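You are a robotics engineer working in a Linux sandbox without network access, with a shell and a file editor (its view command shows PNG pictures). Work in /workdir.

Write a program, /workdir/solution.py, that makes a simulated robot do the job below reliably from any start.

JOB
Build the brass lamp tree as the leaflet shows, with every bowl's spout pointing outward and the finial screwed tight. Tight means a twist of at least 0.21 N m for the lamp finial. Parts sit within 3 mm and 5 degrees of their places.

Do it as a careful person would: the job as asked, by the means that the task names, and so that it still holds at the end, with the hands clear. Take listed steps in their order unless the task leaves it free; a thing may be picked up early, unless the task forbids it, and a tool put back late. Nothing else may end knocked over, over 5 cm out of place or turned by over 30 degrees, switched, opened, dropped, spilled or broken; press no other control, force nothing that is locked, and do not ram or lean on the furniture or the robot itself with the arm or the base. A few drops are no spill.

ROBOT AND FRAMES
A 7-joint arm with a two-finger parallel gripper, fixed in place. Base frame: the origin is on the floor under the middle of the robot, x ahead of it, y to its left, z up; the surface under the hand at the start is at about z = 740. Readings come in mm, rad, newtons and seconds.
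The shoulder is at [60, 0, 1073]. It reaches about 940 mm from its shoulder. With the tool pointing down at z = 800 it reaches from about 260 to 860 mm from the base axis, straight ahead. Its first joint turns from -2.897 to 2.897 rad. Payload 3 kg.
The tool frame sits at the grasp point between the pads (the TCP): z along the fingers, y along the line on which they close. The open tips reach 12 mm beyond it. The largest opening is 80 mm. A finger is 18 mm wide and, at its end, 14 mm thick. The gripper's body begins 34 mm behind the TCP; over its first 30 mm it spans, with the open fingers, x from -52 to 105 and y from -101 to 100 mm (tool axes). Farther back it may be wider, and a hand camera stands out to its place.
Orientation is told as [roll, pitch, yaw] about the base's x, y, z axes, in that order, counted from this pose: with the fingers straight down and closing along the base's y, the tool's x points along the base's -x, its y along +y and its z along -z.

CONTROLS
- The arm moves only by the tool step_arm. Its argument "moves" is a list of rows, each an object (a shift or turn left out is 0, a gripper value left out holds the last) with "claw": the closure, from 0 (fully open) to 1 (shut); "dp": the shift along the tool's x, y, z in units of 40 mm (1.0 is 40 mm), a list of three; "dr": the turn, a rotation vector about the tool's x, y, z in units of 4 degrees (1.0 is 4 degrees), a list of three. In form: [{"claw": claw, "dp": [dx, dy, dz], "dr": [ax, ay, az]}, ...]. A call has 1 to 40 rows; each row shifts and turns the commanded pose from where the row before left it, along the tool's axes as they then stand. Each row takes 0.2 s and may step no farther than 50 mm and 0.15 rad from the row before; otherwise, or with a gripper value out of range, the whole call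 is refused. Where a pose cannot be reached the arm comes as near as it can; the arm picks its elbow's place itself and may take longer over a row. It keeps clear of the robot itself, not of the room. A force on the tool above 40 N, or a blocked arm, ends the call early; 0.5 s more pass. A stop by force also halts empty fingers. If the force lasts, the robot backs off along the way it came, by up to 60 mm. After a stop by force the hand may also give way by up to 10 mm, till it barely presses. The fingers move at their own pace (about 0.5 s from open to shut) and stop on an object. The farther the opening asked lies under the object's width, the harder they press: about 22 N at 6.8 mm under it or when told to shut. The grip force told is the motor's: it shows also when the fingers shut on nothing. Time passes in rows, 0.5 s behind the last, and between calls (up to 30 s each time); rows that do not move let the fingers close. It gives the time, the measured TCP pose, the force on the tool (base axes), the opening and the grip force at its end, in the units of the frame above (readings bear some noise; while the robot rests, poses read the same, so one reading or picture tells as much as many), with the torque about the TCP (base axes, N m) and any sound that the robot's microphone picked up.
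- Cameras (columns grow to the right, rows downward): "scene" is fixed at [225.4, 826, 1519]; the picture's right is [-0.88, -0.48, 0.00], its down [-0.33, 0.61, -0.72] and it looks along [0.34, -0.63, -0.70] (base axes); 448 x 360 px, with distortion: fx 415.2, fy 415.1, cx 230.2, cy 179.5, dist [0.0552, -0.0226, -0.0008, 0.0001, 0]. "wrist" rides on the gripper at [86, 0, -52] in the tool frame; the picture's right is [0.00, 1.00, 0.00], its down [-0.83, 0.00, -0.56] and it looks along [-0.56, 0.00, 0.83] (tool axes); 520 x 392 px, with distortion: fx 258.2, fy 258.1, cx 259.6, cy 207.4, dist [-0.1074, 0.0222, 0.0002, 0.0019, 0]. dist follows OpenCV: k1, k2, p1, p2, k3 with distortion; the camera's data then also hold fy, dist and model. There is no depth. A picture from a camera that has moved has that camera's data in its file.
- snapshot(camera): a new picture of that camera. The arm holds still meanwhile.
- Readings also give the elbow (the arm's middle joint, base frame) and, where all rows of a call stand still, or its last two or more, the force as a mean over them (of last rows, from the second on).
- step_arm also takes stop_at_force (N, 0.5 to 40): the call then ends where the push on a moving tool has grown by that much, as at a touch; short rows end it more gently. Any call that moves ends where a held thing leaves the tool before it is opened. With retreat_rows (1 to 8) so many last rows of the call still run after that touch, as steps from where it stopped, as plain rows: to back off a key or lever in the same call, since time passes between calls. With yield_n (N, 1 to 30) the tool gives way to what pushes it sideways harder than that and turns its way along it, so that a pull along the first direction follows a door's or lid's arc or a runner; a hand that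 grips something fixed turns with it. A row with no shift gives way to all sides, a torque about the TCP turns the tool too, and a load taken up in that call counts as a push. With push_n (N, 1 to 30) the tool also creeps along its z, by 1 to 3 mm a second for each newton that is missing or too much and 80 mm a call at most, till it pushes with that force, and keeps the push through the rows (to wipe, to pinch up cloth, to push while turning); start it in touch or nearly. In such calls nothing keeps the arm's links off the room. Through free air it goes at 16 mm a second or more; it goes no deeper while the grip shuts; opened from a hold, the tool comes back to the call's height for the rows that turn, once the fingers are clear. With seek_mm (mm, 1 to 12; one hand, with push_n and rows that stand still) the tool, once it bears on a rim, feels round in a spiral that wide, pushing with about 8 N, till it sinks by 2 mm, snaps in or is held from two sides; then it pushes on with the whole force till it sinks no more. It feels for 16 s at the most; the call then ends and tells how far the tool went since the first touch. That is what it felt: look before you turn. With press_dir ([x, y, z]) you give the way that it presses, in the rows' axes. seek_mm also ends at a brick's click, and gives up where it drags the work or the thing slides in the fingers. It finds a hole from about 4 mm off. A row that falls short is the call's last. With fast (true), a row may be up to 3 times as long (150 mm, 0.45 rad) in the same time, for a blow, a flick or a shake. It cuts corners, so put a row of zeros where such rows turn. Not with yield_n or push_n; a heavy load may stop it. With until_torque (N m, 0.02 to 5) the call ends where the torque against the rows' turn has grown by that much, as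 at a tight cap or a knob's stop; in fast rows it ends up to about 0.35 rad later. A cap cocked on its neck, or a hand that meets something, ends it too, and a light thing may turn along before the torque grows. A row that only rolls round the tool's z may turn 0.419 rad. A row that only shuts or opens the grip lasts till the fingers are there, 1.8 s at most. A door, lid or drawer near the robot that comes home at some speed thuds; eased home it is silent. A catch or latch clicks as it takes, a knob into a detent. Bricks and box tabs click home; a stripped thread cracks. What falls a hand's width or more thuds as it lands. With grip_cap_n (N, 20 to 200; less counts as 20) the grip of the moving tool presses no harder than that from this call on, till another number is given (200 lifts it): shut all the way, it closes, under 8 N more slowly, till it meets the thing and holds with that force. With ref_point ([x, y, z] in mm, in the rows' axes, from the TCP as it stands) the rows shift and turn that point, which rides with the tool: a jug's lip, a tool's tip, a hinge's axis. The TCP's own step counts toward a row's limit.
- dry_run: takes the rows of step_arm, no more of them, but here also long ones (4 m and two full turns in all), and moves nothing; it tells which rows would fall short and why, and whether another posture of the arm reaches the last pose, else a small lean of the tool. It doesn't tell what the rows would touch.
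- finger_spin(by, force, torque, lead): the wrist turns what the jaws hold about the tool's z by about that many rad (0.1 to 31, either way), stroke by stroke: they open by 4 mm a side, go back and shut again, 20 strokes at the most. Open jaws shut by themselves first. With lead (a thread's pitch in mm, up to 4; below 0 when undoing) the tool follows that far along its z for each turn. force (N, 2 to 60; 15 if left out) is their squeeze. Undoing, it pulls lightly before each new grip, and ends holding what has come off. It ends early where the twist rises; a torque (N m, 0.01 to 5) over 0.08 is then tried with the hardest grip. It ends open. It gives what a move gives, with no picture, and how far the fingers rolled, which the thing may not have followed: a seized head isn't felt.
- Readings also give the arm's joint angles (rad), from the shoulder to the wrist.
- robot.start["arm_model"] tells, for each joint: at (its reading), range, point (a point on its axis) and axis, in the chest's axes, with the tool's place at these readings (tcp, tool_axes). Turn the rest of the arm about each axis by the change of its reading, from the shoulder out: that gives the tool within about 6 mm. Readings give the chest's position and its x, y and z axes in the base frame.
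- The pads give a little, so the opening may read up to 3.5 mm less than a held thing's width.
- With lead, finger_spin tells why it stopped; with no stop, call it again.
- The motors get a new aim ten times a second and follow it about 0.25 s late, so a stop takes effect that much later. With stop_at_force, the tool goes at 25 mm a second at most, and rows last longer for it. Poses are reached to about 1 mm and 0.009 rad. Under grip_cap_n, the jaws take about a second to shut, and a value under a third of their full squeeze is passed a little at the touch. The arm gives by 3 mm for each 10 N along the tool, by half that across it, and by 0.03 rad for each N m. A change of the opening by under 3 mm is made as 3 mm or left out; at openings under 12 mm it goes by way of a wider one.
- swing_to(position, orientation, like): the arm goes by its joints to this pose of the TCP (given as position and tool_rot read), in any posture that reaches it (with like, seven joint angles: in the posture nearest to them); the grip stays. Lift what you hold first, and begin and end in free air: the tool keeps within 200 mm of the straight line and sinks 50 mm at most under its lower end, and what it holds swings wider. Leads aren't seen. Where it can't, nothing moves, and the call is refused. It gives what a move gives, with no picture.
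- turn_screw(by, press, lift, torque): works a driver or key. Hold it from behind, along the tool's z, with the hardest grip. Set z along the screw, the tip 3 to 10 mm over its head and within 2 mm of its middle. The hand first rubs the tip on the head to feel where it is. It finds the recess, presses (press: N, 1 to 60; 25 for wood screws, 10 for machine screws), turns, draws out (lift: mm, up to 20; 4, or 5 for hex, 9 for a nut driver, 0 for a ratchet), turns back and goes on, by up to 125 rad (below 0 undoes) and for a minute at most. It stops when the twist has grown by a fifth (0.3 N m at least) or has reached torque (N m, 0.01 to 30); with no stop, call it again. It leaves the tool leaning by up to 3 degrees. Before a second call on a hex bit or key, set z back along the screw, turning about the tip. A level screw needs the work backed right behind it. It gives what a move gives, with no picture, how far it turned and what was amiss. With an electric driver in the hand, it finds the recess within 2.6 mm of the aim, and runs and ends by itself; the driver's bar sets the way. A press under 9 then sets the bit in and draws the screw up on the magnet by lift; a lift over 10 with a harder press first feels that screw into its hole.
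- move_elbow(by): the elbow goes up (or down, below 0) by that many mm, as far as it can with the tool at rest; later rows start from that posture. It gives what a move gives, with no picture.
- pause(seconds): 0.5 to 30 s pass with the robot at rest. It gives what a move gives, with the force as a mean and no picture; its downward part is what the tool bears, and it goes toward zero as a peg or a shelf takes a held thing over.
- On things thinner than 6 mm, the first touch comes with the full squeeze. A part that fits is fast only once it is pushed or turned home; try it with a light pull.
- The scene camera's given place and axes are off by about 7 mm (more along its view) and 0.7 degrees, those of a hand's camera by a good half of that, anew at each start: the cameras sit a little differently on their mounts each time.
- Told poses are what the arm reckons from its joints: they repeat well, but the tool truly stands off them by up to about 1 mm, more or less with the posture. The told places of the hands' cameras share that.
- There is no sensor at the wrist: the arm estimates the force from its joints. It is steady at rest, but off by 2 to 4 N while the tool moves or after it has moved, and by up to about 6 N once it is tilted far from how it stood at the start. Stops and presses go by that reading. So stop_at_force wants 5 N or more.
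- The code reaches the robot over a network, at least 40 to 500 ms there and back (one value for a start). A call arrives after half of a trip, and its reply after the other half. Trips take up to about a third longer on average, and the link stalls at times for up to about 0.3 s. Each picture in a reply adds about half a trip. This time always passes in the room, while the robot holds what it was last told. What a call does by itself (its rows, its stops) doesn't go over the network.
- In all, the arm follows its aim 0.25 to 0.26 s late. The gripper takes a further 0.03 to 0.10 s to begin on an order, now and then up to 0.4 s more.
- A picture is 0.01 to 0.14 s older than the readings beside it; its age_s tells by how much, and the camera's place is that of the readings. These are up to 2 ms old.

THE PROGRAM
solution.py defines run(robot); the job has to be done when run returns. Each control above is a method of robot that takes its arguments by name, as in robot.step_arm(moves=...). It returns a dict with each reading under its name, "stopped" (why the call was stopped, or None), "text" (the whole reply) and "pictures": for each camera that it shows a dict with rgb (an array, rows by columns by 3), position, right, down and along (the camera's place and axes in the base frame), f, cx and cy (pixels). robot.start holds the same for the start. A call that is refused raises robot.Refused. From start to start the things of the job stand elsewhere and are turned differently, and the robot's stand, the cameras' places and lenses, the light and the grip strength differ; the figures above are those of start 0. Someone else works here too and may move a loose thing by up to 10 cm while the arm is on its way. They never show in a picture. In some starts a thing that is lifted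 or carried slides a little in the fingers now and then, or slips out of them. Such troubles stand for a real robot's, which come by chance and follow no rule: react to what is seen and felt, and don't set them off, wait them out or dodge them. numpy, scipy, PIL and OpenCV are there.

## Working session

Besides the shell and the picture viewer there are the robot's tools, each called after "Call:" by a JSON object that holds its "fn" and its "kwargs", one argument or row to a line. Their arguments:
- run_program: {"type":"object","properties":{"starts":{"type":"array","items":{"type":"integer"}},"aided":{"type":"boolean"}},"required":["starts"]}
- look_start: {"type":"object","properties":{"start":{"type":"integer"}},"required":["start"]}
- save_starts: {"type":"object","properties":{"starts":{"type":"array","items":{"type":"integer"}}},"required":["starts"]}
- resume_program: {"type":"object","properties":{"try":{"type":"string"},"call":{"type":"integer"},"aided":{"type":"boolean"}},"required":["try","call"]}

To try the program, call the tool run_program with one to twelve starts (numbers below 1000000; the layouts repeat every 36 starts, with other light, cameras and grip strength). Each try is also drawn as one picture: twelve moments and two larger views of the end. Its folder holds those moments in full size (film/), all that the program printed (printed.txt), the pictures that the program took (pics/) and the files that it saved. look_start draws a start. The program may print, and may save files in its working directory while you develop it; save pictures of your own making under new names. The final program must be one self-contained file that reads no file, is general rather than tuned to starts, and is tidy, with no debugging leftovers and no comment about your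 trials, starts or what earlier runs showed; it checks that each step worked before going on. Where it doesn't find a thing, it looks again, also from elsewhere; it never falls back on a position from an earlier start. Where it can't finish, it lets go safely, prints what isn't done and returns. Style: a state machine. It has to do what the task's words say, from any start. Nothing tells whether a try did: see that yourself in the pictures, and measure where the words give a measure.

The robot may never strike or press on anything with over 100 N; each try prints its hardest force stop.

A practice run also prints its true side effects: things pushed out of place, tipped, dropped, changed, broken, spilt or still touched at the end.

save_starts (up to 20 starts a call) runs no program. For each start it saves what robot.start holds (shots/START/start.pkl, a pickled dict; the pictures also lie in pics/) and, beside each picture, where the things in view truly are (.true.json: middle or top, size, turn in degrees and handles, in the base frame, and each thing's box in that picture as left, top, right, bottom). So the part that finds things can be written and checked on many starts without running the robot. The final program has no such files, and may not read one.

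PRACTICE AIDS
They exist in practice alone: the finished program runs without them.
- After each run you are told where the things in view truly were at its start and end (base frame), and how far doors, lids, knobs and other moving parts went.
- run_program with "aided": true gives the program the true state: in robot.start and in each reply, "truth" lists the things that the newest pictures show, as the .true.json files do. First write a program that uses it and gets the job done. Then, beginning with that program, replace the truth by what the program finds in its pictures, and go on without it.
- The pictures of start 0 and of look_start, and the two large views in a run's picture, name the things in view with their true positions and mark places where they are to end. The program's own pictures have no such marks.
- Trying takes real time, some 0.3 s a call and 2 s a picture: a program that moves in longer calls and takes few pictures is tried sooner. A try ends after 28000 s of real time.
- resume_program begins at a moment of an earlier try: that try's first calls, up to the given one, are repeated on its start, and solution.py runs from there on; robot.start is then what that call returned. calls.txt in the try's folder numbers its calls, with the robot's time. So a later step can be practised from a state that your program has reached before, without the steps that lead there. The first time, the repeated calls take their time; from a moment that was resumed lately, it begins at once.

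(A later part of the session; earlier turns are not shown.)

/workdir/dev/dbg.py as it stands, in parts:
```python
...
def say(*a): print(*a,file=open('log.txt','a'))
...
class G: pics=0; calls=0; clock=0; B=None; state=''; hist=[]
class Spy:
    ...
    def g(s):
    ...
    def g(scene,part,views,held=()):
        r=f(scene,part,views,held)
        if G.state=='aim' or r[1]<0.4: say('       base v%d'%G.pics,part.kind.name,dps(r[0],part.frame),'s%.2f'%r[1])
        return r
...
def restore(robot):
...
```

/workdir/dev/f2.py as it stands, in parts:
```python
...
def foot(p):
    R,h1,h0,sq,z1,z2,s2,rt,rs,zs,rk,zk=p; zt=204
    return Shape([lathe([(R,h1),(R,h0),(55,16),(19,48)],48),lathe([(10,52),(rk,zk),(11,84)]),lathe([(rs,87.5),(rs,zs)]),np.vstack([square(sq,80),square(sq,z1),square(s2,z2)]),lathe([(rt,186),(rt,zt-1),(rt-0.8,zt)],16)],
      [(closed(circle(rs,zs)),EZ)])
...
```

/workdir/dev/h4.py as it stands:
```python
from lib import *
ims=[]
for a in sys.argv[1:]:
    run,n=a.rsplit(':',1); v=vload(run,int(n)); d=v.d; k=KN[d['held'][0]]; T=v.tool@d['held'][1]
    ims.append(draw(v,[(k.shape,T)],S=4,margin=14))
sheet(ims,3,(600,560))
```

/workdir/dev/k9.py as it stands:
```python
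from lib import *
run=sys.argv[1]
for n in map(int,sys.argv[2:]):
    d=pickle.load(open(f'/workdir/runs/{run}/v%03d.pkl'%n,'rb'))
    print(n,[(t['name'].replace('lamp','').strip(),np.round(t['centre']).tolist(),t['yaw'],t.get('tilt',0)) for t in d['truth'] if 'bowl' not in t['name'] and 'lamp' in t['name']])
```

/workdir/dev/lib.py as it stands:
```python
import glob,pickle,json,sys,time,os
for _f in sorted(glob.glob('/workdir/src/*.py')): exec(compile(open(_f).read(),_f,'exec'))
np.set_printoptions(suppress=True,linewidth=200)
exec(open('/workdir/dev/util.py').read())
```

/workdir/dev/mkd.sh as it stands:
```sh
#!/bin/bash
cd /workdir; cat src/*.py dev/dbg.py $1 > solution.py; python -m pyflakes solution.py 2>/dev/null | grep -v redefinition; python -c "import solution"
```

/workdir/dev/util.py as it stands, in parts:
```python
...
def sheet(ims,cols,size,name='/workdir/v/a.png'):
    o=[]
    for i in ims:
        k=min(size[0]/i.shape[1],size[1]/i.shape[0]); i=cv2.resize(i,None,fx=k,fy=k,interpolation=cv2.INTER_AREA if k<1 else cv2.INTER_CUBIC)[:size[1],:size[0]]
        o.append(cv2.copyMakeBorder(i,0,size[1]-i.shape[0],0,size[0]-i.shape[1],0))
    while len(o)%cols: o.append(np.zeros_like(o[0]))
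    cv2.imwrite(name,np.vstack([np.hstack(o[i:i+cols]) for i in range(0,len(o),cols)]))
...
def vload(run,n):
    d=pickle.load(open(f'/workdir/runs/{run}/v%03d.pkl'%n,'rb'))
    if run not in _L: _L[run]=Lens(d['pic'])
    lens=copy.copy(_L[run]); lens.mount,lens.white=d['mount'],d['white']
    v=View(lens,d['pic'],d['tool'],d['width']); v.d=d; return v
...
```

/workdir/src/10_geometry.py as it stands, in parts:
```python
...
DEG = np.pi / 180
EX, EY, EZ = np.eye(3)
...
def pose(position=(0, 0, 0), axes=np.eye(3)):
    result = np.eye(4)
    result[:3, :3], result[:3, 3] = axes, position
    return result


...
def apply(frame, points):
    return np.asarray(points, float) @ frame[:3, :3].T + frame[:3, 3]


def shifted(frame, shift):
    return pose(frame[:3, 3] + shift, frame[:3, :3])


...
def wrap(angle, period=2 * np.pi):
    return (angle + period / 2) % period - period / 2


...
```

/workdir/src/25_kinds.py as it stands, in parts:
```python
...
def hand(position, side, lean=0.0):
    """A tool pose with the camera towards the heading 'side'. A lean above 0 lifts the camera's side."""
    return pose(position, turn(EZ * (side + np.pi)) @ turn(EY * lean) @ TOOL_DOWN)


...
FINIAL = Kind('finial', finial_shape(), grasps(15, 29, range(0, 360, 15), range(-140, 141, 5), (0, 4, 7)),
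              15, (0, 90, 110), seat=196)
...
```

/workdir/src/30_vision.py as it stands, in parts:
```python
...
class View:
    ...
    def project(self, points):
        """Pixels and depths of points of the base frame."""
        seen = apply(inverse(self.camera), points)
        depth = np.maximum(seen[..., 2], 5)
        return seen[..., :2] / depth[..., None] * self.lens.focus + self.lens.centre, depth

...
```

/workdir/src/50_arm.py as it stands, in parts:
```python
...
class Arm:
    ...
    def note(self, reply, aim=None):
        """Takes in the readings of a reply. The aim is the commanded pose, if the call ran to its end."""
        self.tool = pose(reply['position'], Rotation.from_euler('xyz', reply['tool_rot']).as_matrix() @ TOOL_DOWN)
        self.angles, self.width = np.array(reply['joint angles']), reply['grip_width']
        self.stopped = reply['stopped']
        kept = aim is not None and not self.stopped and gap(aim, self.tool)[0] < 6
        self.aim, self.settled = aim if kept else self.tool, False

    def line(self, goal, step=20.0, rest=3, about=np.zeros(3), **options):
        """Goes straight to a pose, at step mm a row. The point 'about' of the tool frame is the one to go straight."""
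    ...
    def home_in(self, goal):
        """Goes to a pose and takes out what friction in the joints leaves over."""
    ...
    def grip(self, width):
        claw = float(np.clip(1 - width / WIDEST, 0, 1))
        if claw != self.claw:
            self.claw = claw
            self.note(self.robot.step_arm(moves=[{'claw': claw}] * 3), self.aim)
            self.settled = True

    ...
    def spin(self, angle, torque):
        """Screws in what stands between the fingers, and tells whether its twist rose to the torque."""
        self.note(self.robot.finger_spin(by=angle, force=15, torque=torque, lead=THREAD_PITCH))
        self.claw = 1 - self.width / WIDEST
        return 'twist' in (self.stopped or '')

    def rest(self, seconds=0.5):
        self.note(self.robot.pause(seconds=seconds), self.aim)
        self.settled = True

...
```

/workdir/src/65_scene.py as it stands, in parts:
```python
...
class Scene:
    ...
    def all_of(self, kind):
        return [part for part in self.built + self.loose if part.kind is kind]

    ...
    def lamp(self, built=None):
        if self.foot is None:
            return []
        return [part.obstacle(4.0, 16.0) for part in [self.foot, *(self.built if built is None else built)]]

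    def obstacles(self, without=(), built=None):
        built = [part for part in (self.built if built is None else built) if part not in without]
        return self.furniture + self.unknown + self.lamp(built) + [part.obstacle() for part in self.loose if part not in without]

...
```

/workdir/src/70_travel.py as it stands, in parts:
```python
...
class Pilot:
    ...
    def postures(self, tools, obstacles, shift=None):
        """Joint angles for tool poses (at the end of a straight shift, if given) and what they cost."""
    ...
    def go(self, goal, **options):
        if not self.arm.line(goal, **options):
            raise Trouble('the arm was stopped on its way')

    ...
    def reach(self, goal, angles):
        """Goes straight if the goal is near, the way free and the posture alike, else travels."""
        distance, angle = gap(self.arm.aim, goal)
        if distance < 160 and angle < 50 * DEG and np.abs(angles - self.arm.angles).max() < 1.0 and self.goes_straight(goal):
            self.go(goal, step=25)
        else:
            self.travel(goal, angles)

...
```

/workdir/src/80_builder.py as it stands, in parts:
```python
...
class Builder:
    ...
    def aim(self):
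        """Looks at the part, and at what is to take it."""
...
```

View /workdir/v/a.png

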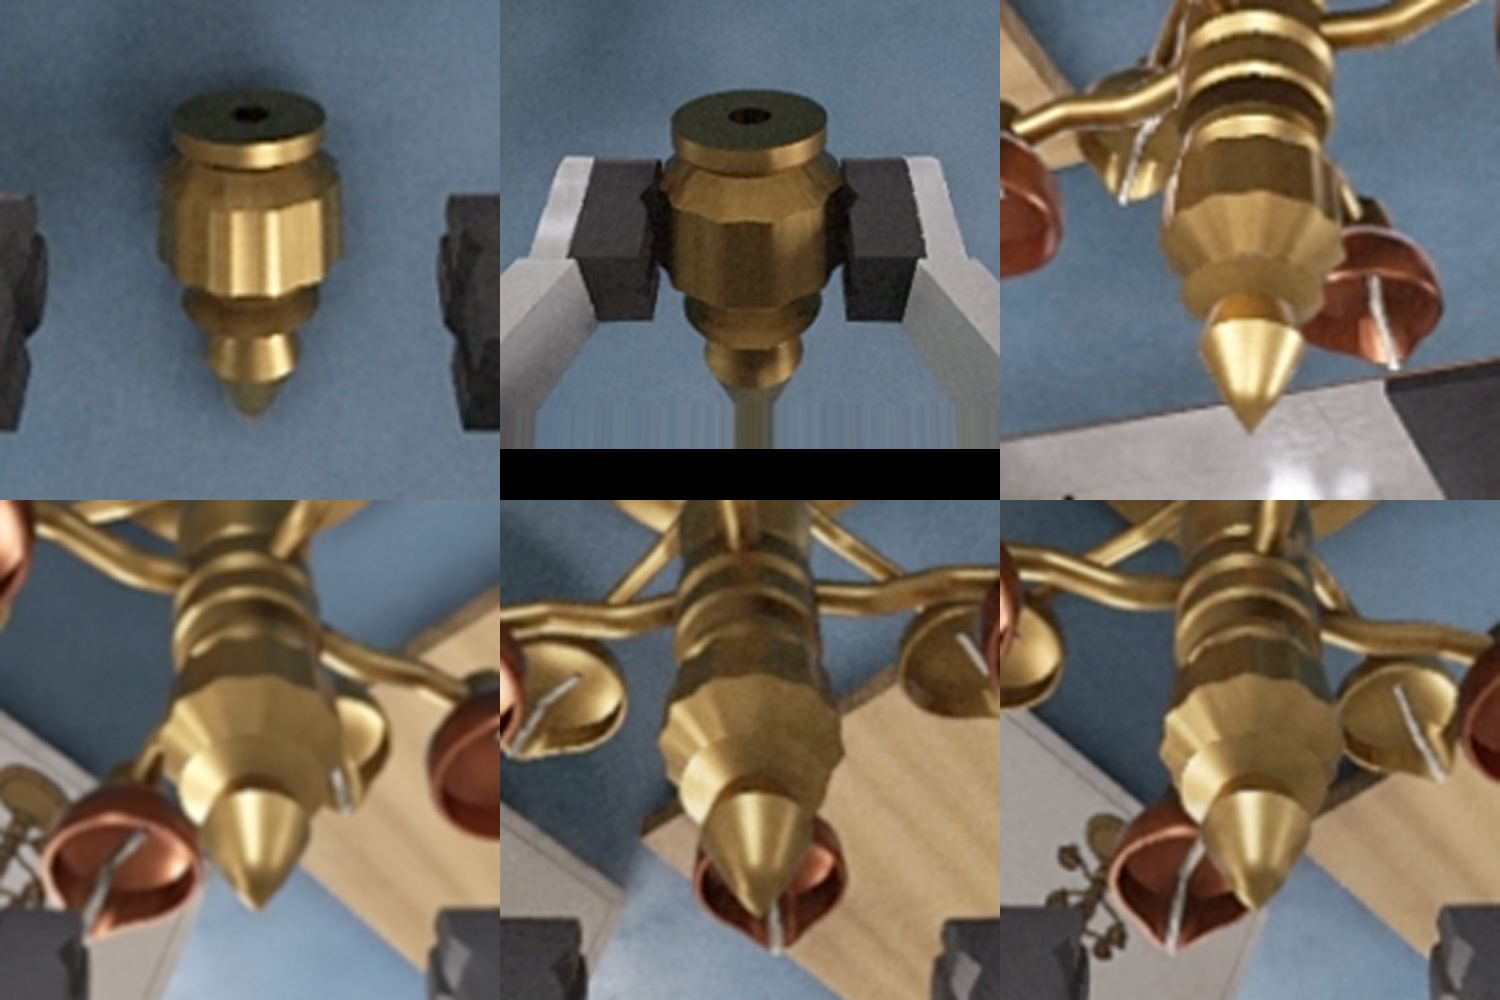

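```bash
cd /workdir/dev; python k9.py 026_start9 339 341 357 373 375 | sed "s/, (.tree leaflet.*//; s/('wide.*('finial/('finial/"; W=150 ./lg 026 9 2150 2640 | grep -v "lamp v\|examine v cpu\|settle" | head -60
```

```text
339 [('tree foot', [569.0, 81.0, 842.0], -175.0, 0), ('finial', [569.0, 81.0, 962.0], 6.0, 0)
341 [('tree foot', [569.0, 81.0, 842.0], -175.0, 0), ('finial', [569.0, 81.0, 962.0], 6.0, 0)
357 [('tree foot', [569.0, 81.0, 842.0], -175.0, 0), ('finial', [569.0, 81.0, 962.0], 6.0, 0)
373 [('tree foot', [569.0, 81.0, 842.0], -175.0, 0), ('finial', [569.0, 81.0, 962.0], 6.0, 0)
375 [('tree foot', [569.0, 81.0, 842.0], -175.0, 0), ('finial', [569.0, 81.0, 956.0], -15.0, 0)
 feel v273 d[-0.1 0.1 0.2] r[-0.2 -0.4 -0.4] s0.35
2151 c1081 pick v272-273 cpu2 w 33.1 F37
2157 c1094 carry v cpu0 [531.3 33.6 907.5 y-129.0 t0.0@0] L20/0 slide 0 cost 0.0
 feel v274 d[0.2 0. 2.4] r[-0.9 0.4 4. ] s0.44
 base v274 narrow cross d[0.2 0. 0. ] r[ 0. -0.1 -0.1] s0.45
2159 c1096 aim v274-274 cpu1 [531.3 33.7 907.5 y-129.1 t0.1@-163]
2170 c1098 lower v cpu0 short 0.4 F [-0.9, -1.3, 3.0]
2174 c1103 release v cpu0 
2174 c1106 choose v cpu0 
2185 c1106 inspect v276-277 cpu4 
2185 c1112 choose v cpu0 finial [722.8 164.5 753.4 y0.3 t88.4@0] cost 2.3 L23/0 w29 own 0.6 to lamp
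2196 c1112 pick v278-278 cpu0 w 44.5 F0
2266 c1116 survey v279-289 cpu10 
2266 c1156 choose v cpu0 
2277 c1156 inspect v290-291 cpu4 
2277 c1163 choose v cpu0 finial [723.1 164.6 753.5 y0.3 t88.4@0] cost 2.3 L23/0 w29 own 0.6 to lamp
2289 c1163 pick v292-292 cpu0 w 44.5 F0
2361 c1167 survey v293-303 cpu11 
2361 c1207 choose v cpu0 
2388 c1207 inspect v304-307 cpu5 
2388 c1221 choose v cpu0 finial [723.1 164.4 753.5 y0.5 t88.4@0] cost 2.3 L23/0 w29 own 0.6 to lamp
2401 c1221 pick v308-308 cpu0 w 44.5 F0
2474 c1225 survey v309-319 cpu11 
2474 c1265 choose v cpu0 
2485 c1265 inspect v320-321 cpu5 
2485 c1272 choose v cpu0 finial [722.8 164.3 753.5 y0.5 t88.5@1] cost 2.3 L23/0 w29 own 0.6 to lamp
2497 c1272 pick v322-322 cpu0 w 44.5 F0
2569 c1276 survey v323-333 cpu11 
2569 c1316 choose v cpu0 
2581 c1316 inspect v334-335 cpu5 
2581 c1323 choose v cpu0 finial [722.8 164.3 753.5 y0.6 t88.5@1] cost 2.3 L23/0 w29 own 0.6 to lamp
 feel v337 d[-0.1 -0.5 0. ] r[-0. 0.4 -0.4] s0.48
2606 c1323 pick v336-337 cpu1 w 28.5 F37
2617 c1335 carry v cpu1 [569.0 80.2 935.5 y-174.1 t0.0@0] L-65/0 slide 0 cost 0.0
 feel v338 d[-0.3 0. 0.1] r[ 0.6 -0.5 0.1] s0.60
 base v338 narrow cross d[ 0.6 -0.1 0.6] r[-0.1 -0.1 -0.1] s0.37
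 base v338 foot d[0.5 0.4 0.1] r[ 0. -0. -0.] s0.56
2619 c1338 aim v338-338 cpu1 [569.6 80.6 935.6 y-174.1 t0.0@-120]
 STOP step_arm c1345 stopped in row 6: touch [-0.6, -0.3, 2.5]
2631 c1340 lower v cpu0 short 0.7 F [-4.3, 1.0, 3.8]
2635 c1346 release v cpu0 
2635 c1349 choose v cpu0 
END clock 3083.3 real 4029 pics 378 calls 1504
```

```bash
cd /workdir/dev; W=160 ./lg 026 10 400 480 | grep -v "lamp v\|examine v cpu"; echo ...;  W=160 ./lg 026 10 1070 1620 | grep -v "lamp v\|examine v cpu"
```

```text
 settle v62 finial d[ 0.3 -0.1 -0. ] r[-0.4 -0. -0.3] s0.61
 feel v63 d[-0.3 -0.1 0.8] r[-0. -0. -0.8] s0.64
 407 c198 pick v62-63 cpu1 w 52.4 F28
 414 c211 carry v cpu0 [323.5 -357.8 753.9 y-60.0 t90.0@-60] L5/0 slide 0 cost 1.5
 feel v64 d[-0.1 -0.1 0. ] r[0.1 0.1 0. ] s0.69
 414 c214 aim v64-64 cpu1 [323.5 -357.8 753.9 y-60.0 t90.0@-60]
 424 c215 lower v cpu0 short 0.6 F [2.2, 0.1, 1.8]
 427 c220 release v cpu0 
 settle v65 finial d[-1.5 -0.8 -0.5] r[-1. -0.6 5.7] s0.42
 427 c222 check_table v65-65 cpu0 
 437 c223 examine v66-67 cpu1 finial [325.8 -356.3 754.0 y-59.9 t88.8@-60] s0.57
 437 c230 choose v cpu5 brass bowl [469.3 112.3 766.5 y-163.7 t178.0@-107] cost 10.3 L53/0 w8 own 0.0 to table
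 settle v68 brass bowl d[ 0.2 -0.1 0. ] r[ 0.1 -0.1 -0.2] s0.64
 feel v69 d[ 0.1 -0.3 2.3] r[ 0.7 -1.4 -0.2] s0.96
 465 c230 pick v68-69 cpu1 w 6.6 F28
 465 c244 carry !! Trouble('there is no place for the brass bowl')
 STOP step_arm c247 stopped in row 4: the held thing left the tool [-2.4, 0.7, 0.3]
 473 c244 recover !! Trouble('the arm was stopped on its way')
 475 c247 recover v cpu0 
END clock 2851.5 real 3710 pics 362 calls 1429
...
1076 c549 lower v cpu0 short 0.6 F [0.9, 0.1, 1.6]
1080 c551 release v cpu0 
1080 c554 choose v cpu4 copper bowl [452.3 -311.7 742.0 y76.7 t49.4@105] cost 8.6 L24/0 w38 own 2.1 to table
 settle v130 copper bowl d[-0. 0.1 0. ] r[-0.4 -0. -0.5] s0.49
 feel v131 d[0.3 0.5 0.2] r[ 0.3 0.4 -0.1] s0.17
1106 c554 pick !! Trouble('the copper bowl has turned in the fingers')
 STOP swing_to c570 the held thing left the tool [2.0, -0.4, -1.5]
 heard : thud
1116 c568 recover !! Trouble('the arm was stopped on its way')
1119 c570 recover v cpu0 
1175 c571 survey v132-142 cpu10 
1190 c606 examine v143-144 cpu5 copper bowl [306.2 289.9 765.9 y49.2 t177.5@5] s0.65
1190 c613 choose v cpu0 
1208 c613 inspect v145-146 cpu2 
1208 c620 choose v cpu2 copper bowl [306.2 289.9 765.9 y49.2 t177.5@5] cost 9.8 L-33/1 w8 own 0.0 to table
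 settle v147 copper bowl d[1. 0.3 0.2] r[-0. 1.3 0.8] s0.65
 feel v148 d[-0.5 -0.1 0.1] r[0.4 0.4 1.6] s0.62
1235 c620 pick v147-148 cpu1 w 6.9 F28
1245 c633 carry v cpu0 [363.3 377.8 759.6 y-120.0 t92.0@-120] L52/1 slide 0 cost 0.7
 feel v149 d[0.4 0.7 1.7] r[ 1.6 -0.2 0.1] s0.73
1245 c636 aim v149-149 cpu1 [363.3 377.8 759.6 y-120.0 t92.0@-120]
1255 c637 lower v cpu0 short -0.1 F [4.1, -2.3, -0.8]
1259 c642 release v cpu0 
 settle v150 copper bowl d[-0.2 -0.7 -0.1] r[-0.3 0.1 -0.6] s0.18
1259 c644 check_table v150-150 cpu0 
1270 c645 examine v151-152 cpu7 copper bowl [363.8 383.6 741.4 y78.9 t49.6@-123] s0.68
1270 c652 choose v cpu1 copper bowl [363.8 383.6 741.4 y78.9 t49.6@-123] cost 1.3 L-10/3 w36 own 0.7 to lamp
 settle v153 copper bowl d[0.1 0.2 0. ] r[-0. 0.2 0.1] s0.75
 STOP step_arm c665 stopped in row 7: the held thing left the tool [1.5, -1.3, -1.2]
1299 c652 pick !! Trouble('the arm was stopped on its way')
1303 c665 recover v cpu0 
1358 c666 survey v154-164 cpu10 
1371 c701 examine v165-166 cpu6 copper bowl [394.8 330.4 766.1 y34.0 t175.4@-155] s0.70
1371 c708 choose v cpu0 
1388 c708 inspect v167-168 cpu3 
1388 c715 choose v cpu2 copper bowl [394.8 330.4 766.1 y34.0 t175.4@-155] cost 10.2 L54/1 w8 own 0.0 to table
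 settle v169 copper bowl d[0.3 0.1 0. ] r[ 0.1 -0.2 -0.2] s0.78
 feel v170 d[ 0.4 -0.5 0.6] r[ 1.2 -2.2 0.1] s0.92
1413 c715 pick v169-170 cpu1 w 6.6 F27
1423 c728 carry v cpu0 [363.2 377.7 762.5 y-179.7 t99.0@-120] L-28/0 slide 0 cost 1.4
 feel v171 d[-0.2 -0.2 -0.1] r[ 0. -0.8 -0.6] s0.88
1423 c731 aim v171-171 cpu1 [363.2 377.7 762.5 y-179.7 t99.0@-120]
1433 c732 lower v cpu0 short 1.0 F [3.5, -0.4, -1.0]
1436 c737 release v cpu0 
 settle v172 copper bowl d[-0.7 0.7 0.1] r[0.9 0.7 2.4] s0.35
1436 c739 check_table v172-172 cpu0 
1463 c740 examine v173-175 cpu11 -
1494 c753 examine v176-178 cpu13 -
1558 c765 survey v179-189 cpu10 
1582 c800 examine v190-192 cpu12 -
1582 c811 choose v cpu0 
1600 c811 inspect v193-194 cpu3 
1600 c818 choose v cpu1 copper bowl [324.9 -251.6 741.7 y22.8 t48.7@48] cost 1.2 L28/2 w36 own 0.5 to lamp
END clock 2851.5 real 3710 pics 362 calls 1429
```

```bash
cd /workdir/dev; cat > k11.py <<'E'
from lib import *
# crops round a point: RUN x y z  n...
run=sys.argv[1]; P=np.array(list(map(float,sys.argv[2:5]))); ims=[]
for n in map(int,sys.argv[5:]):
    v=vload(run,n); c,dp=v.project(P); c=c.astype(int); r=int(45*v.lens.focus/dp)
    ims.append((255*(v.rgb[:,:,::-1]/255)**0.8).astype(np.uint8)[max(c[1]-r,0):c[1]+r,max(c[0]-r,0):c[0]+r])
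    print(n,[(t['name'][:6],np.round(t['centre']).tolist(),t['yaw'],t.get('tilt',0)) for t in v.d['truth'] if np.linalg.norm(np.array(t['centre'])-P)<50])
sheet(ims,min(4,len(ims)),(400,400))
E
python k11.py 026_start10 355 372 759 172 173 174 175; cp ../v/a.png ../v/b.png; python h4.py 026_start10:131 026_start10:69 026_start0:$(grep -B2 'turned in the fingers' ../runs/026_start0/log.txt | grep -o 'feel v[0-9]*' | cut -c7-) 026_start2:$(grep -B2 'turned in the fingers' ../runs/026_start2/log.txt | grep -o 'feel v[0-9]*' | cut -c7-); python - <<'E'
import cv2,numpy as np
a=cv2.imread('/workdir/v/a.png'); b=cv2.imread('/workdir/v/b.png'); a=cv2.resize(a,None,fx=1600/a.shape[1],fy=1600/a.shape[1]); cv2.imwrite('/workdir/v/a.png',np.vstack([b,a[:,:1600]]))
E
```

```text
172 [('copper', [352.0, 372.0, 759.0], 173.0, 87)]
173 [('copper', [352.0, 372.0, 759.0], 173.0, 87)]
174 [('copper', [352.0, 372.0, 759.0], 173.0, 87)]
175 [('copper', [352.0, 372.0, 759.0], 173.0, 87)]
```

View /workdir/v/a.png

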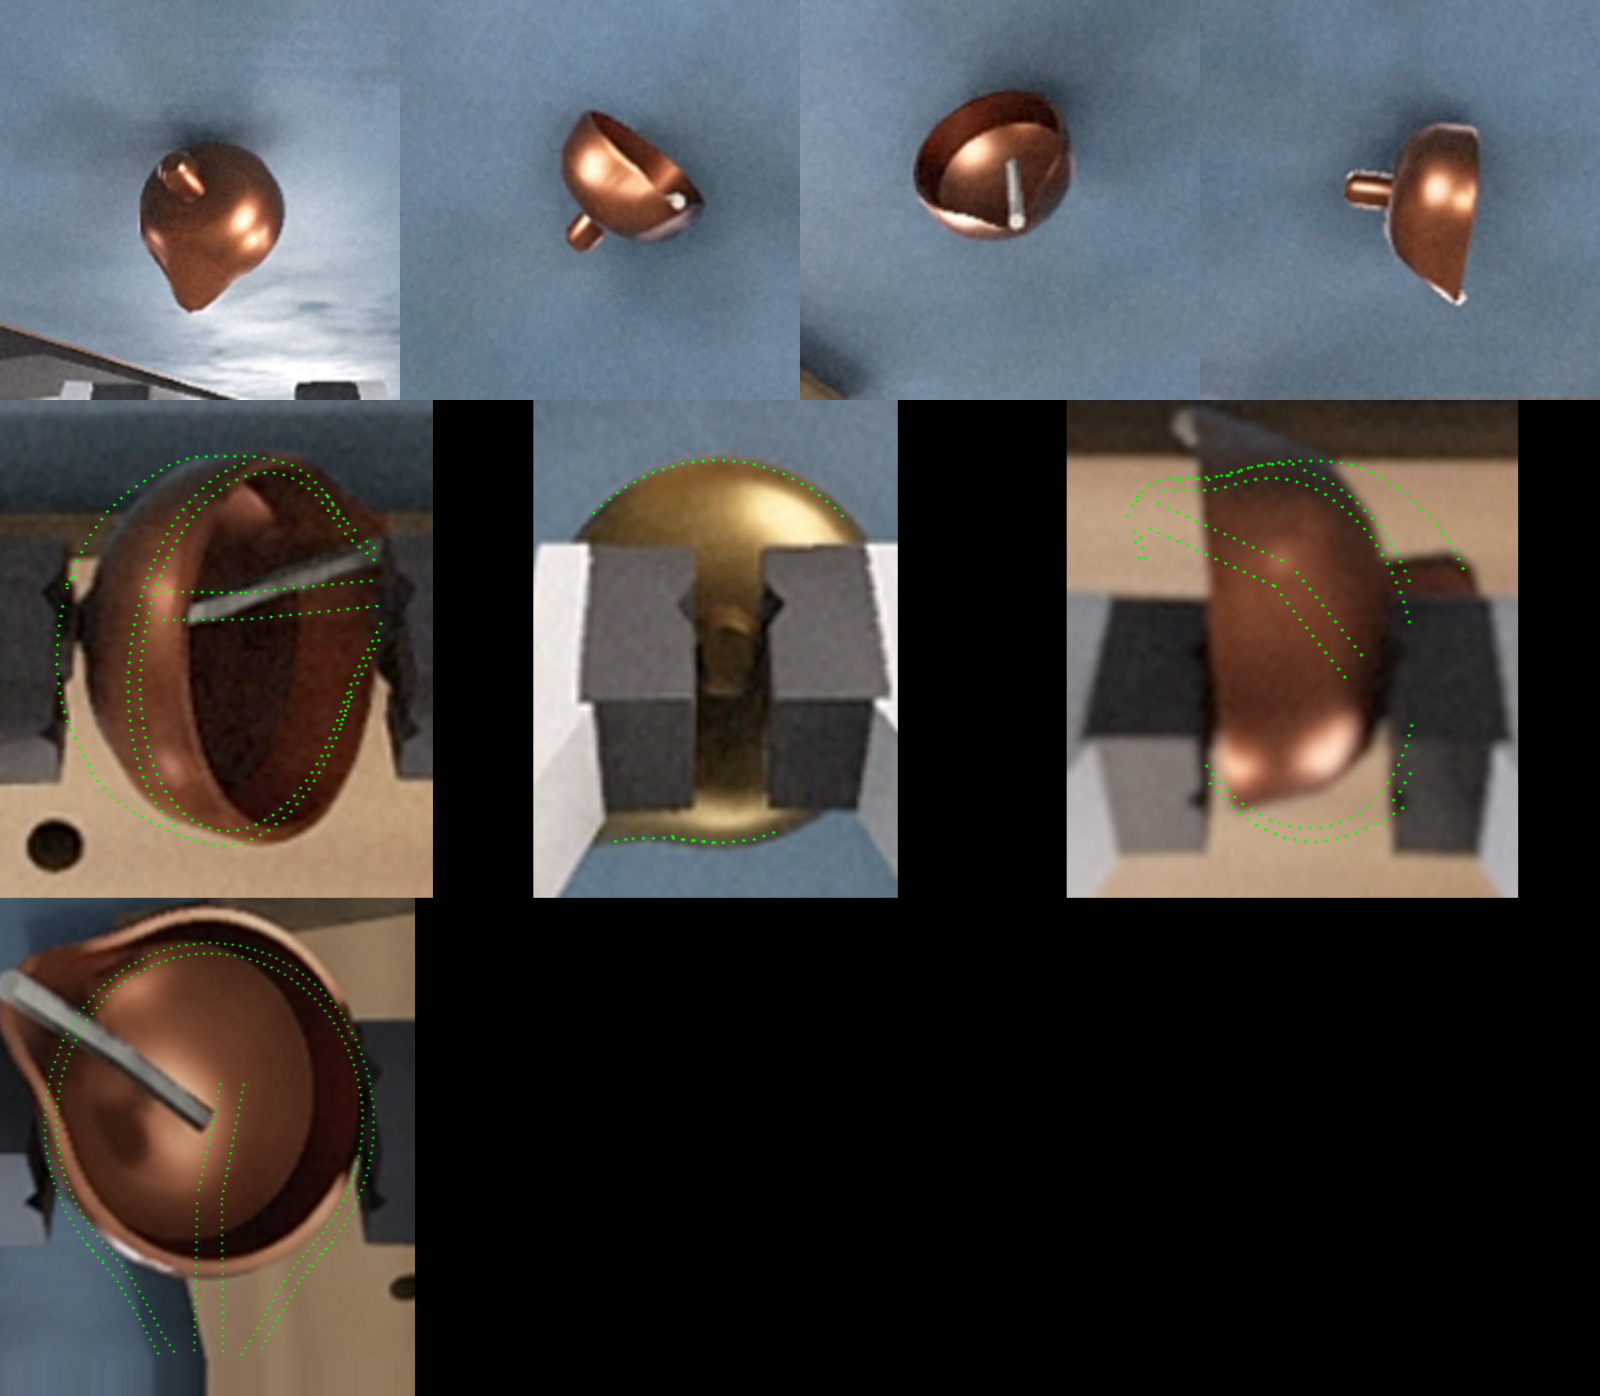

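```bash
cd /workdir/dev; for s in 0 1 2 6 9 10 12 21; do echo == $s; grep -A4 ' own [2-9]' ../runs/026_start$s/log.txt | grep -v 'settle\|^--\|lamp v' | awk '$1<1600 || $1=="feel" || $1=="STOP"' | sed 's/  */ /g' | cut -c1-130 | head -12; done
```

```text
== 0
1300 c691 choose v cpu7 copper bowl [556.6 -209.5 741.3 y-101.2 t49.5@-124] cost 9.0 L4/0 w32 own 3.6 to table
 feel v169 d[-0.5 -0.2 -0.5] r[ 0.3 -0.3 -0.1] s0.12
1328 c691 pick !! Trouble('the copper bowl has turned in the fingers')
 STOP step_arm c706 stopped in row 20: touch [-0.1, 0.8, 2.5]
== 1
 263 c135 choose v cpu7 finial [669.6 -30.7 760.8 y42.9 t108.8@-137] cost 10.6 L35/0 w46 own 3.7 to table
 301 c135 pick v43-44 cpu1 w 61.6 F0
 313 c150 examine v45-46 cpu2 finial [669.6 -39.3 760.0 y85.8 t108.8@-94] s0.54
 313 c157 examine v cpu0 -
 372 c190 choose v cpu8 stem [748.1 -74.6 755.6 y-126.6 t90.2@53] cost 9.9 L25/0 w36 own 2.9 to table
 392 c190 pick v53-53 cpu1 w 51.8 F0
 424 c196 survey v54-60 cpu9 
 470 c244 choose v cpu7 stem [748.0 -74.3 755.9 y-126.5 t90.8@53] cost 10.1 L25/0 w36 own 3.1 to table
 492 c244 pick v69-69 cpu1 w 51.8 F0
 523 c250 survey v70-76 cpu9 
 568 c296 choose v cpu7 stem [748.2 -74.4 756.0 y-126.5 t90.9@54] cost 10.5 L24/0 w36 own 3.6 to table
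 584 c296 pick v85-85 cpu1 w 51.8 F0
== 2
 739 c388 choose v cpu7 copper bowl [214.9 -675.0 741.5 y-72.5 t49.6@167] cost 10.7 L-5/0 w34 own 4.3 to table
 758 c388 pick v95-95 cpu1 w 50.4 F0
 817 c393 survey v96-106 cpu11 
 817 c430 examine v cpu1 -
 829 c436 choose v cpu7 copper bowl [214.5 -675.5 741.5 y-72.5 t49.6@167] cost 10.7 L5/0 w34 own 4.3 to table
 feel v110 d[ 0.6 -0.3 0.4] r[-1.2 -1.3 -2.2] s0.50
 854 c436 pick v109-110 cpu1 w 31.4 F30
 862 c446 carry v cpu0 [87.9 -558.1 741.4 y39.9 t50.0@-80] L5/1 slide 0 cost 2.3
== 6
== 9
 feel v240 d[ 1.6 -1.6 -4. ] r[ 3.1 0.9 -4.4] s0.47
== 10
 381 c198 choose v cpu5 finial [745.1 -58.8 753.8 y96.7 t90.0@-83] cost 7.8 L4/0 w54 own 2.1 to table
 feel v63 d[-0.3 -0.1 0.8] r[-0. -0. -0.8] s0.64
 407 c198 pick v62-63 cpu1 w 52.4 F28
 414 c211 carry v cpu0 [323.5 -357.8 753.9 y-60.0 t90.0@-60] L5/0 slide 0 cost 1.5
 577 c303 choose v cpu6 copper bowl [459.4 -195.5 741.1 y156.2 t48.6@135] cost 8.4 L15/0 w34 own 2.7 to table
 feel v88 d[-0.7 -0.2 0.9] r[-2.1 -0. -0.1] s0.58
 613 c303 pick v87-88 cpu2 w 32.1 F28
 620 c317 carry v cpu0 [324.6 -251.5 741.8 y41.6 t50.0@20] L14/1 slide 0 cost 1.3
1080 c554 choose v cpu4 copper bowl [452.3 -311.7 742.0 y76.7 t49.4@105] cost 8.6 L24/0 w38 own 2.1 to table
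 feel v131 d[0.3 0.5 0.2] r[ 0.3 0.4 -0.1] s0.17
1106 c554 pick !! Trouble('the copper bowl has turned in the fingers')
 STOP swing_to c570 the held thing left the tool [2.0, -0.4, -1.5]
== 12
 350 c195 choose v cpu5 finial [663.4 -70.3 754.7 y-175.4 t89.7@-175] cost 7.6 L5/0 w54 own 2.0 to table
 feel v62 d[-0.2 -0. 0.5] r[ 0.1 -0.8 1. ] s0.56
 383 c195 pick v61-62 cpu1 w 52.1 F35
 391 c209 carry v cpu0 [336.6 -325.5 754.6 y-20.0 t90.0@-20] L5/0 slide 0 cost 1.5
1334 c740 choose v cpu8 copper bowl [473.9 -312.0 742.4 y11.7 t48.6@39] cost 7.0 L-4/0 w36 own 2.0 to table
 feel v176 d[-0.6 -1.2 0.1] r[-0.4 0.9 -0.3] s0.70
1362 c740 pick v175-176 cpu2 w 33.5 F35
1372 c753 carry v cpu1 [400.6 307.3 742.4 y12.3 t50.0@40] L-5/0 slide 0 cost 1.0
== 21
```

```bash
cd /workdir/dev; f(){ W=140 ./lg 026 $1 $2 $3 | grep -v "lamp v\|examine v cpu\|^END"; echo ...; }; f 1 660 720; f 2 860 900; f 2 985 1030; f 9 725 760; f 9 1340 1380; f 9 1830 1870
```

```text
 rod 0.9
 rod 0.2
 rod 0.6
 rod 0.0
 663 c326 sight_foot v93-100 cpu3 [614.1 32.7 739.8 y83.7 t0.0@0]
 663 c350 choose v cpu7 stem [748.4 -74.4 756.0 y-126.5 t90.7@54] cost 10.1 L24/0 w36 own 3.1 to table
 settle v101 stem d[-0.2 0.3 0. ] r[ 0.1 -0.1 -0. ] s0.58
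 feel v102 d[-0. 0.7 0.2] r[ 8.9 6.9 -24. ] s0.70
 699 c350 pick v101-102 cpu2 w 31.0 F42
 699 c365 carry !! Trouble('there is no place for the stem')
...
 862 c446 carry v cpu0 [87.9 -558.1 741.4 y39.9 t50.0@-80] L5/1 slide 0 cost 2.3
 feel v111 d[-0.5 0.3 0.6] r[ 0.3 -0.1 -0.4] s0.53
 862 c449 aim v111-111 cpu1 [87.9 -558.1 741.4 y39.9 t50.0@-80]
 870 c450 lower v cpu0 short 1.1 F [1.8, -1.6, 4.6]
 874 c454 release v cpu0 
 settle v112 copper bowl d[ 0.5 -0.4 0.2] r[-0.5 0.7 -2. ] s0.65
 874 c456 check_table v112-112 cpu0 
 874 c457 choose v cpu1 copper bowl [88.4 -558.4 741.6 y37.9 t49.6@-81] cost 2.1 L29/0 w36 own 1.3 to lamp
 settle v113 copper bowl d[-0.5 -0. -0.1] r[-0.1 -0.5 0.4] s0.53
 feel v114 d[0.6 0.7 0.8] r[-0.5 -0. -0.2] s0.59
 891 c457 pick v113-114 cpu2 w 32.8 F30
 891 c468 carry !! Trouble('there is no place for the copper bowl')
...
 997 c517 inspect v128-129 cpu2 
 997 c524 choose v cpu1 copper bowl [108.5 -468.8 741.1 y42.4 t51.2@-78] cost 2.1 L-5/5 w36 own 1.3 to lamp
 settle v130 copper bowl d[-0.7 0.6 0.2] r[-1.3 -1.2 0.9] s0.81
 STOP step_arm c536 stopped in row 4: the held thing left the tool [0.0, -1.7, 0.9]
1022 c524 pick !! Trouble('the arm was stopped on its way')
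1026 c536 recover v cpu0 
...
 729 c361 lower v cpu0 short 0.4 F [0.0, 0.1, 1.1]
 733 c366 release v cpu0 
 733 c369 choose v cpu1 narrow cross [683.7 -256.1 755.8 y85.8 t0.0@145] cost 0.7 L0/0 w28 own 0.0 to lamp
 settle v90 narrow cross d[ 0.1 0.3 -0.1] r[ 0. 0. -0.] s0.41
 STOP step_arm c379 stopped in row 4: the held thing left the tool [0.0, -0.2, -2.4]
 755 c369 pick !! Trouble('the arm was stopped on its way')
 759 c379 recover v cpu0 
...
1341 c692 lower v cpu0 short 0.2 F [-0.7, 0.3, 1.4]
1345 c697 release v cpu0 
1345 c700 choose v cpu2 copper bowl [377.3 -140.6 739.9 y126.3 t0.0@-96] cost 0.5 L-20/0 w36 own 0.1 to lamp
 settle v176 copper bowl d[-0.1 0.3 -0.1] r[-0. 0. 1.1] s0.57
 feel v177 d[ 0. -0.4 0.3] r[-0.2 -0.1 0.4] s0.55
1372 c700 pick v176-177 cpu2 w 33.1 F36
 STOP step_arm c714 stopped in row 6: the held thing left the tool [-0.2, 0.1, -1.5]
 heard : thud
1376 c713 carry !! Trouble('the arm was stopped on its way')
1377 c714 recover v cpu0 
...
1831 c930 carry v cpu0 [522.5 118.2 907.5 y140.8 t0.0@0] L-1/0 slide 0 cost 0.0
 feel v237 d[-0. 0.1 0.2] r[1.3 1.5 0.1] s0.63
 base v237 narrow cross d[0.1 0.1 0.7] r[-0.5 0.1 -0.2] s0.48
1833 c933 aim v237-237 cpu1 [522.8 118.5 908.0 y140.5 t0.5@78]
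1839 c935 lower v cpu0 short -0.0 F [-0.8, 0.7, 1.4]
1843 c937 release v cpu0 
1843 c940 choose v cpu1 copper bowl [501.0 -391.1 739.2 y-29.8 t0.0@75] cost 2.9 L0/0 w38 own 2.1 to lamp
 settle v239 copper bowl d[ 0.2 -0.2 0.1] r[0. 0. 1.] s0.47
 feel v240 d[ 1.6 -1.6 -4. ] r[ 3.1 0.9 -4.4] s0.47
1862 c940 pick v239-240 cpu2 w 33.1 F36
1862 c950 carry !! Trouble('there is no place for the copper bowl')
...
```

```bash
cd /workdir
for s in 6 21; do grep -n "check_finial" -B3 runs/026_start$s/log.txt | grep "choose\|check_fin" | head -2; ls runs/026_start$s | grep state_ | sort -t_ -k2 -n | awk -F'[_.]' '$2>520 && $2<760' | tr '\n' ' '; echo; done; sed -n 705,710p runs/026_start6/calls.txt; sed -n 536,541p runs/026_start21/calls.txt
cat > dev/x30.py <<'E'

def run(robot):
    global RESUME
    tr=robot.snapshot(camera='wrist')['truth']; fx=[t for t in tr if t['name']=='lamp tree foot'][0]['centre']
    RESUME=('026_start6',708) if fx[1]>80 else ('026_start21',539)
    B=restore(robot); arm,pilot,scene=B.arm,B.pilot,B.scene; fin=scene.all_of(FINIAL)[0]; S=dict(cum=0)
    def tru():
        t=robot.snapshot(camera='wrist')['truth']; g=lambda n:[x for x in t if x['name']==n]
        S['foot']=(g('lamp tree foot') or [S.get('foot')])[0]; S['fin']=(g('lamp finial') or [S.get('fin')])[0]; return S['foot']['yaw']-S['fin']['yaw']
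    def rep(tag):
        r=wrap(tru()-S['r0'],360); say('%5d %-34s rel %4.0f foot %s %d fin %s tool %s T %s F %s'%(G.clock,tag,r,S['foot']['centre'][:2],S['foot']['yaw'],S['fin']['centre'],arm.tool[:3,3].round(1),np.round(G.last['ft_torque'],3).tolist(),G.last['wrist_force'])); return r
    home=apply(scene.foot.frame,EZ*205); tools=np.array([hand(home,s*DEG) for s in range(0,360,10)])
    angles,cost=pilot.postures(tools,scene.obstacles([fin]),60*EZ); best=np.argmin(cost+np.abs(angles[:,6]-arm.joints.middle_roll))
    arm.grip(44); pilot.reach(shifted(tools[best],60*EZ),angles[best]); S['r0']=tru(); rep('start')
    def centre(h):
        arm.grip(44); tru(); c=S['fin']['centre']; arm.home_in(pose([c[0],c[1],c[2]-26+h],tools[best][:3,:3])); rep('centred %d'%h)
    def sp(by,tq=0.3,force=15,lead=1.0):
        r=arm.robot.finger_spin(by=by,force=force,torque=tq,lead=lead); arm.note(r); arm.claw=1-arm.width/80
        if not S.get('txt') or (r['stopped'] and S['txt']<2): say(r['text']); S['txt']=S.get('txt',0)+1
        return rep('spin %.1f: %.2f/%s %s'%(by,r.get('fingers rolled',0),r.get('strokes'),(r['stopped'] or '')[:12])),r['stopped']
    def manual(n,deg=4):
        arm.grip(0); arm.rest(1); rep('shut w%.1f F%.0f'%(arm.width,G.last['gripper_force']))
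        for k in range(n): arm.line(arm.aim@spin(deg*DEG),step=3,rest=1); arm.rest(1); rep('roll %d'%((k+1)*deg))
        arm.grip(44); arm.rest(1); rep('open')
    def tighten(h,by=1.5,force=15,most=9):
        for k in range(most):
            if sp(by,0.3,force)[1]: break
            if np.linalg.norm(arm.tool[:2,3]-S['fin']['centre'][:2])>3: centre(h)
    arm.home_in(shifted(tools[best],30*EZ)); centre(20); sp(18); centre(20); sp(11); centre(20)
    for k in range(6):
        r,st=sp(2.0)
        if st or (k and abs(r-last)<60): break
        last=r
    if not st: tighten(20)
    centre(20); manual(8,5)
    centre(20); sp(-1.2,0.3,40,-1.0); centre(20); manual(16,6)
    centre(20); sp(-1.2,0.3,40,-1.0); centre(15); tighten(15)
    centre(20); sp(-1.2,0.3,40,-1.0); centre(20); tighten(20,1.5,60)
    for k in range(2): centre(20); sp(1.0,0.45)
    arm.grip(44); pilot.go(shifted(arm.aim,60*EZ))
E
dev/mkd.sh dev/x30.py
```

```text
251-1297 c708 choose v cpu0 
253:1304 c708 check_finial v160-161 cpu1 
state_543.pkl state_569.pkl state_596.pkl state_626.pkl state_652.pkl state_679.pkl state_685.pkl state_708.pkl 
219-1066 c539 choose v cpu0 
221:1073 c539 check_finial v110-111 cpu1 
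state_539.pkl state_566.pkl state_573.pkl 
705 1295.0 s step_arm
706 1297.3 s step_arm
707 1297.4 s snapshot
708 1300.6 s step_arm
709 1300.7 s snapshot
710 1302.9 s swing_to
536 1062.4 s step_arm
537 1064.0 s step_arm
538 1066.4 s step_arm
539 1066.7 s snapshot
540 1069.8 s step_arm
541 1070.0 s snapshot
```

Call:
{"fn": "resume_program", "kwargs": {
  "try": "026_start6",
  "call": 707,
  "aided": true
}}

```text
start 6: the program ran to its end; ended at 2248 s after 251 calls; force stops 0; side effects: none; picture: runs/027_start6/film.png
truly, at the start (base frame, mm): lamp tree foot middle [630.0, 134.0, 842.0], turned 138.0 degrees; brass lamp bowl middle [360.0, 374.0, 753.0], turned 158.0 degrees; brass lamp bowl middle [393.0, 256.0, 753.0], turned 39.0 degrees; brass lamp bowl middle [367.0, 459.0, 753.0], turned 178.0 degrees; brass lamp bowl middle [511.0, 305.0, 759.0], turned -69.0 degrees; copper lamp bowl middle [492.0, 12.0, 753.0], turned 64.0 degrees; copper lamp bowl middle [432.0, -123.0, 753.0], turned 86.0 degrees; copper lamp bowl middle [346.0, -62.0, 753.0], turned 37.0 degrees; copper lamp bowl middle [536.0, -225.0, 759.0], turned 85.0 degrees; wide lamp cross middle [655.0, 395.0, 769.0], turned -45.0 degrees; lamp stem middle [641.0, -81.0, 781.0], turned 129.0 degrees; narrow lamp cross middle [722.0, -336.0, 767.0], turned -119.0 degrees; lamp finial middle [711.0, -29.0, 752.0], turned 138.0 degrees; copper bowl board middle [623.0, -190.0, 748.0], turned -90.0 degrees
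truly, at the end (base frame, mm): lamp tree foot middle [629.0, 133.0, 842.0], turned 132.0 degrees; brass lamp bowl middle [567.0, 201.0, 845.0], turned -135.0 degrees; brass lamp bowl middle [561.0, 72.0, 845.0], turned -49.0 degrees; brass lamp bowl middle [697.0, 195.0, 845.0], turned 132.0 degrees; brass lamp bowl middle [691.0, 65.0, 845.0], turned 44.0 degrees; copper lamp bowl middle [381.0, 115.0, 752.0], turned 50.0 degrees; copper lamp bowl middle [625.0, 70.0, 921.0], turned 0.0 degrees; copper lamp bowl middle [692.0, 130.0, 921.0], turned 89.0 degrees; copper lamp bowl middle [632.0, 196.0, 921.0], turned 175.0 degrees; wide lamp cross middle [629.0, 133.0, 843.0], turned -138.0 degrees; lamp stem middle [628.0, 133.0, 881.0], turned -153.0 degrees; narrow lamp cross middle [629.0, 133.0, 918.0], turned -3.0 degrees; lamp finial middle [629.0, 133.0, 956.0], turned 23.0 degrees; lamp tree leaflet middle [894.0, 65.0, 873.0], turned -88.0 degrees; brass bowl board middle [605.0, 415.0, 748.0], turned -90.0 degrees; copper bowl board middle [623.0, -190.0, 748.0], turned -90.0 degrees
```

Call:
{"fn": "resume_program", "kwargs": {
  "try": "026_start21",
  "call": 539,
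  "aided": true
}}

```text
start 21: the program ran to its end; ended at 1597 s after 205 calls; force stops 0; side effects: none; picture: runs/028_start21/film.png
truly, at the start (base frame, mm): lamp tree foot middle [660.0, 32.0, 842.0], turned 158.0 degrees; brass lamp bowl middle [451.0, 392.0, 753.0], turned 122.0 degrees; brass lamp bowl middle [569.0, 279.0, 759.0], turned 85.0 degrees; brass lamp bowl middle [437.0, 266.0, 753.0], turned -50.0 degrees; brass lamp bowl middle [505.0, 170.0, 749.0], turned -11.0 degrees; copper lamp bowl middle [465.0, -195.0, 753.0], turned -88.0 degrees; copper lamp bowl middle [354.0, -177.0, 753.0], turned 171.0 degrees; copper lamp bowl middle [562.0, -248.0, 759.0], turned -104.0 degrees; copper lamp bowl middle [390.0, -291.0, 753.0], turned -133.0 degrees; wide lamp cross middle [722.0, 381.0, 769.0], turned -1.0 degrees; lamp stem middle [653.0, -81.0, 756.0], turned 1.0 degrees; narrow lamp cross middle [707.0, -286.0, 768.0], turned -85.0 degrees; lamp finial middle [798.0, -168.0, 770.0], turned -34.0 degrees
truly, at the end (base frame, mm): lamp tree foot middle [661.0, 31.0, 842.0], turned 157.0 degrees; brass lamp bowl middle [577.0, 68.0, 845.0], turned -114.0 degrees; brass lamp bowl middle [624.0, -53.0, 845.0], turned -23.0 degrees; brass lamp bowl middle [698.0, 115.0, 845.0], turned 157.0 degrees; brass lamp bowl middle [745.0, -6.0, 845.0], turned 67.0 degrees; copper lamp bowl middle [684.0, -28.0, 921.0], turned 21.0 degrees; copper lamp bowl middle [720.0, 54.0, 921.0], turned 111.0 degrees; copper lamp bowl middle [602.0, 8.0, 921.0], turned -68.0 degrees; copper lamp bowl middle [638.0, 90.0, 921.0], turned -159.0 degrees; wide lamp cross middle [661.0, 31.0, 843.0], turned 156.0 degrees; lamp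 stem middle [661.0, 31.0, 881.0], turned -12.0 degrees; narrow lamp cross middle [661.0, 31.0, 918.0], turned 21.0 degrees; lamp finial middle [661.0, 31.0, 956.0], turned -87.0 degrees; lamp tree leaflet middle [948.0, 25.0, 873.0], turned -86.0 degrees; brass bowl board middle [655.0, 315.0, 748.0], turned -90.0 degrees; copper bowl board middle [655.0, -285.0, 748.0], turned -90.0 degrees
```

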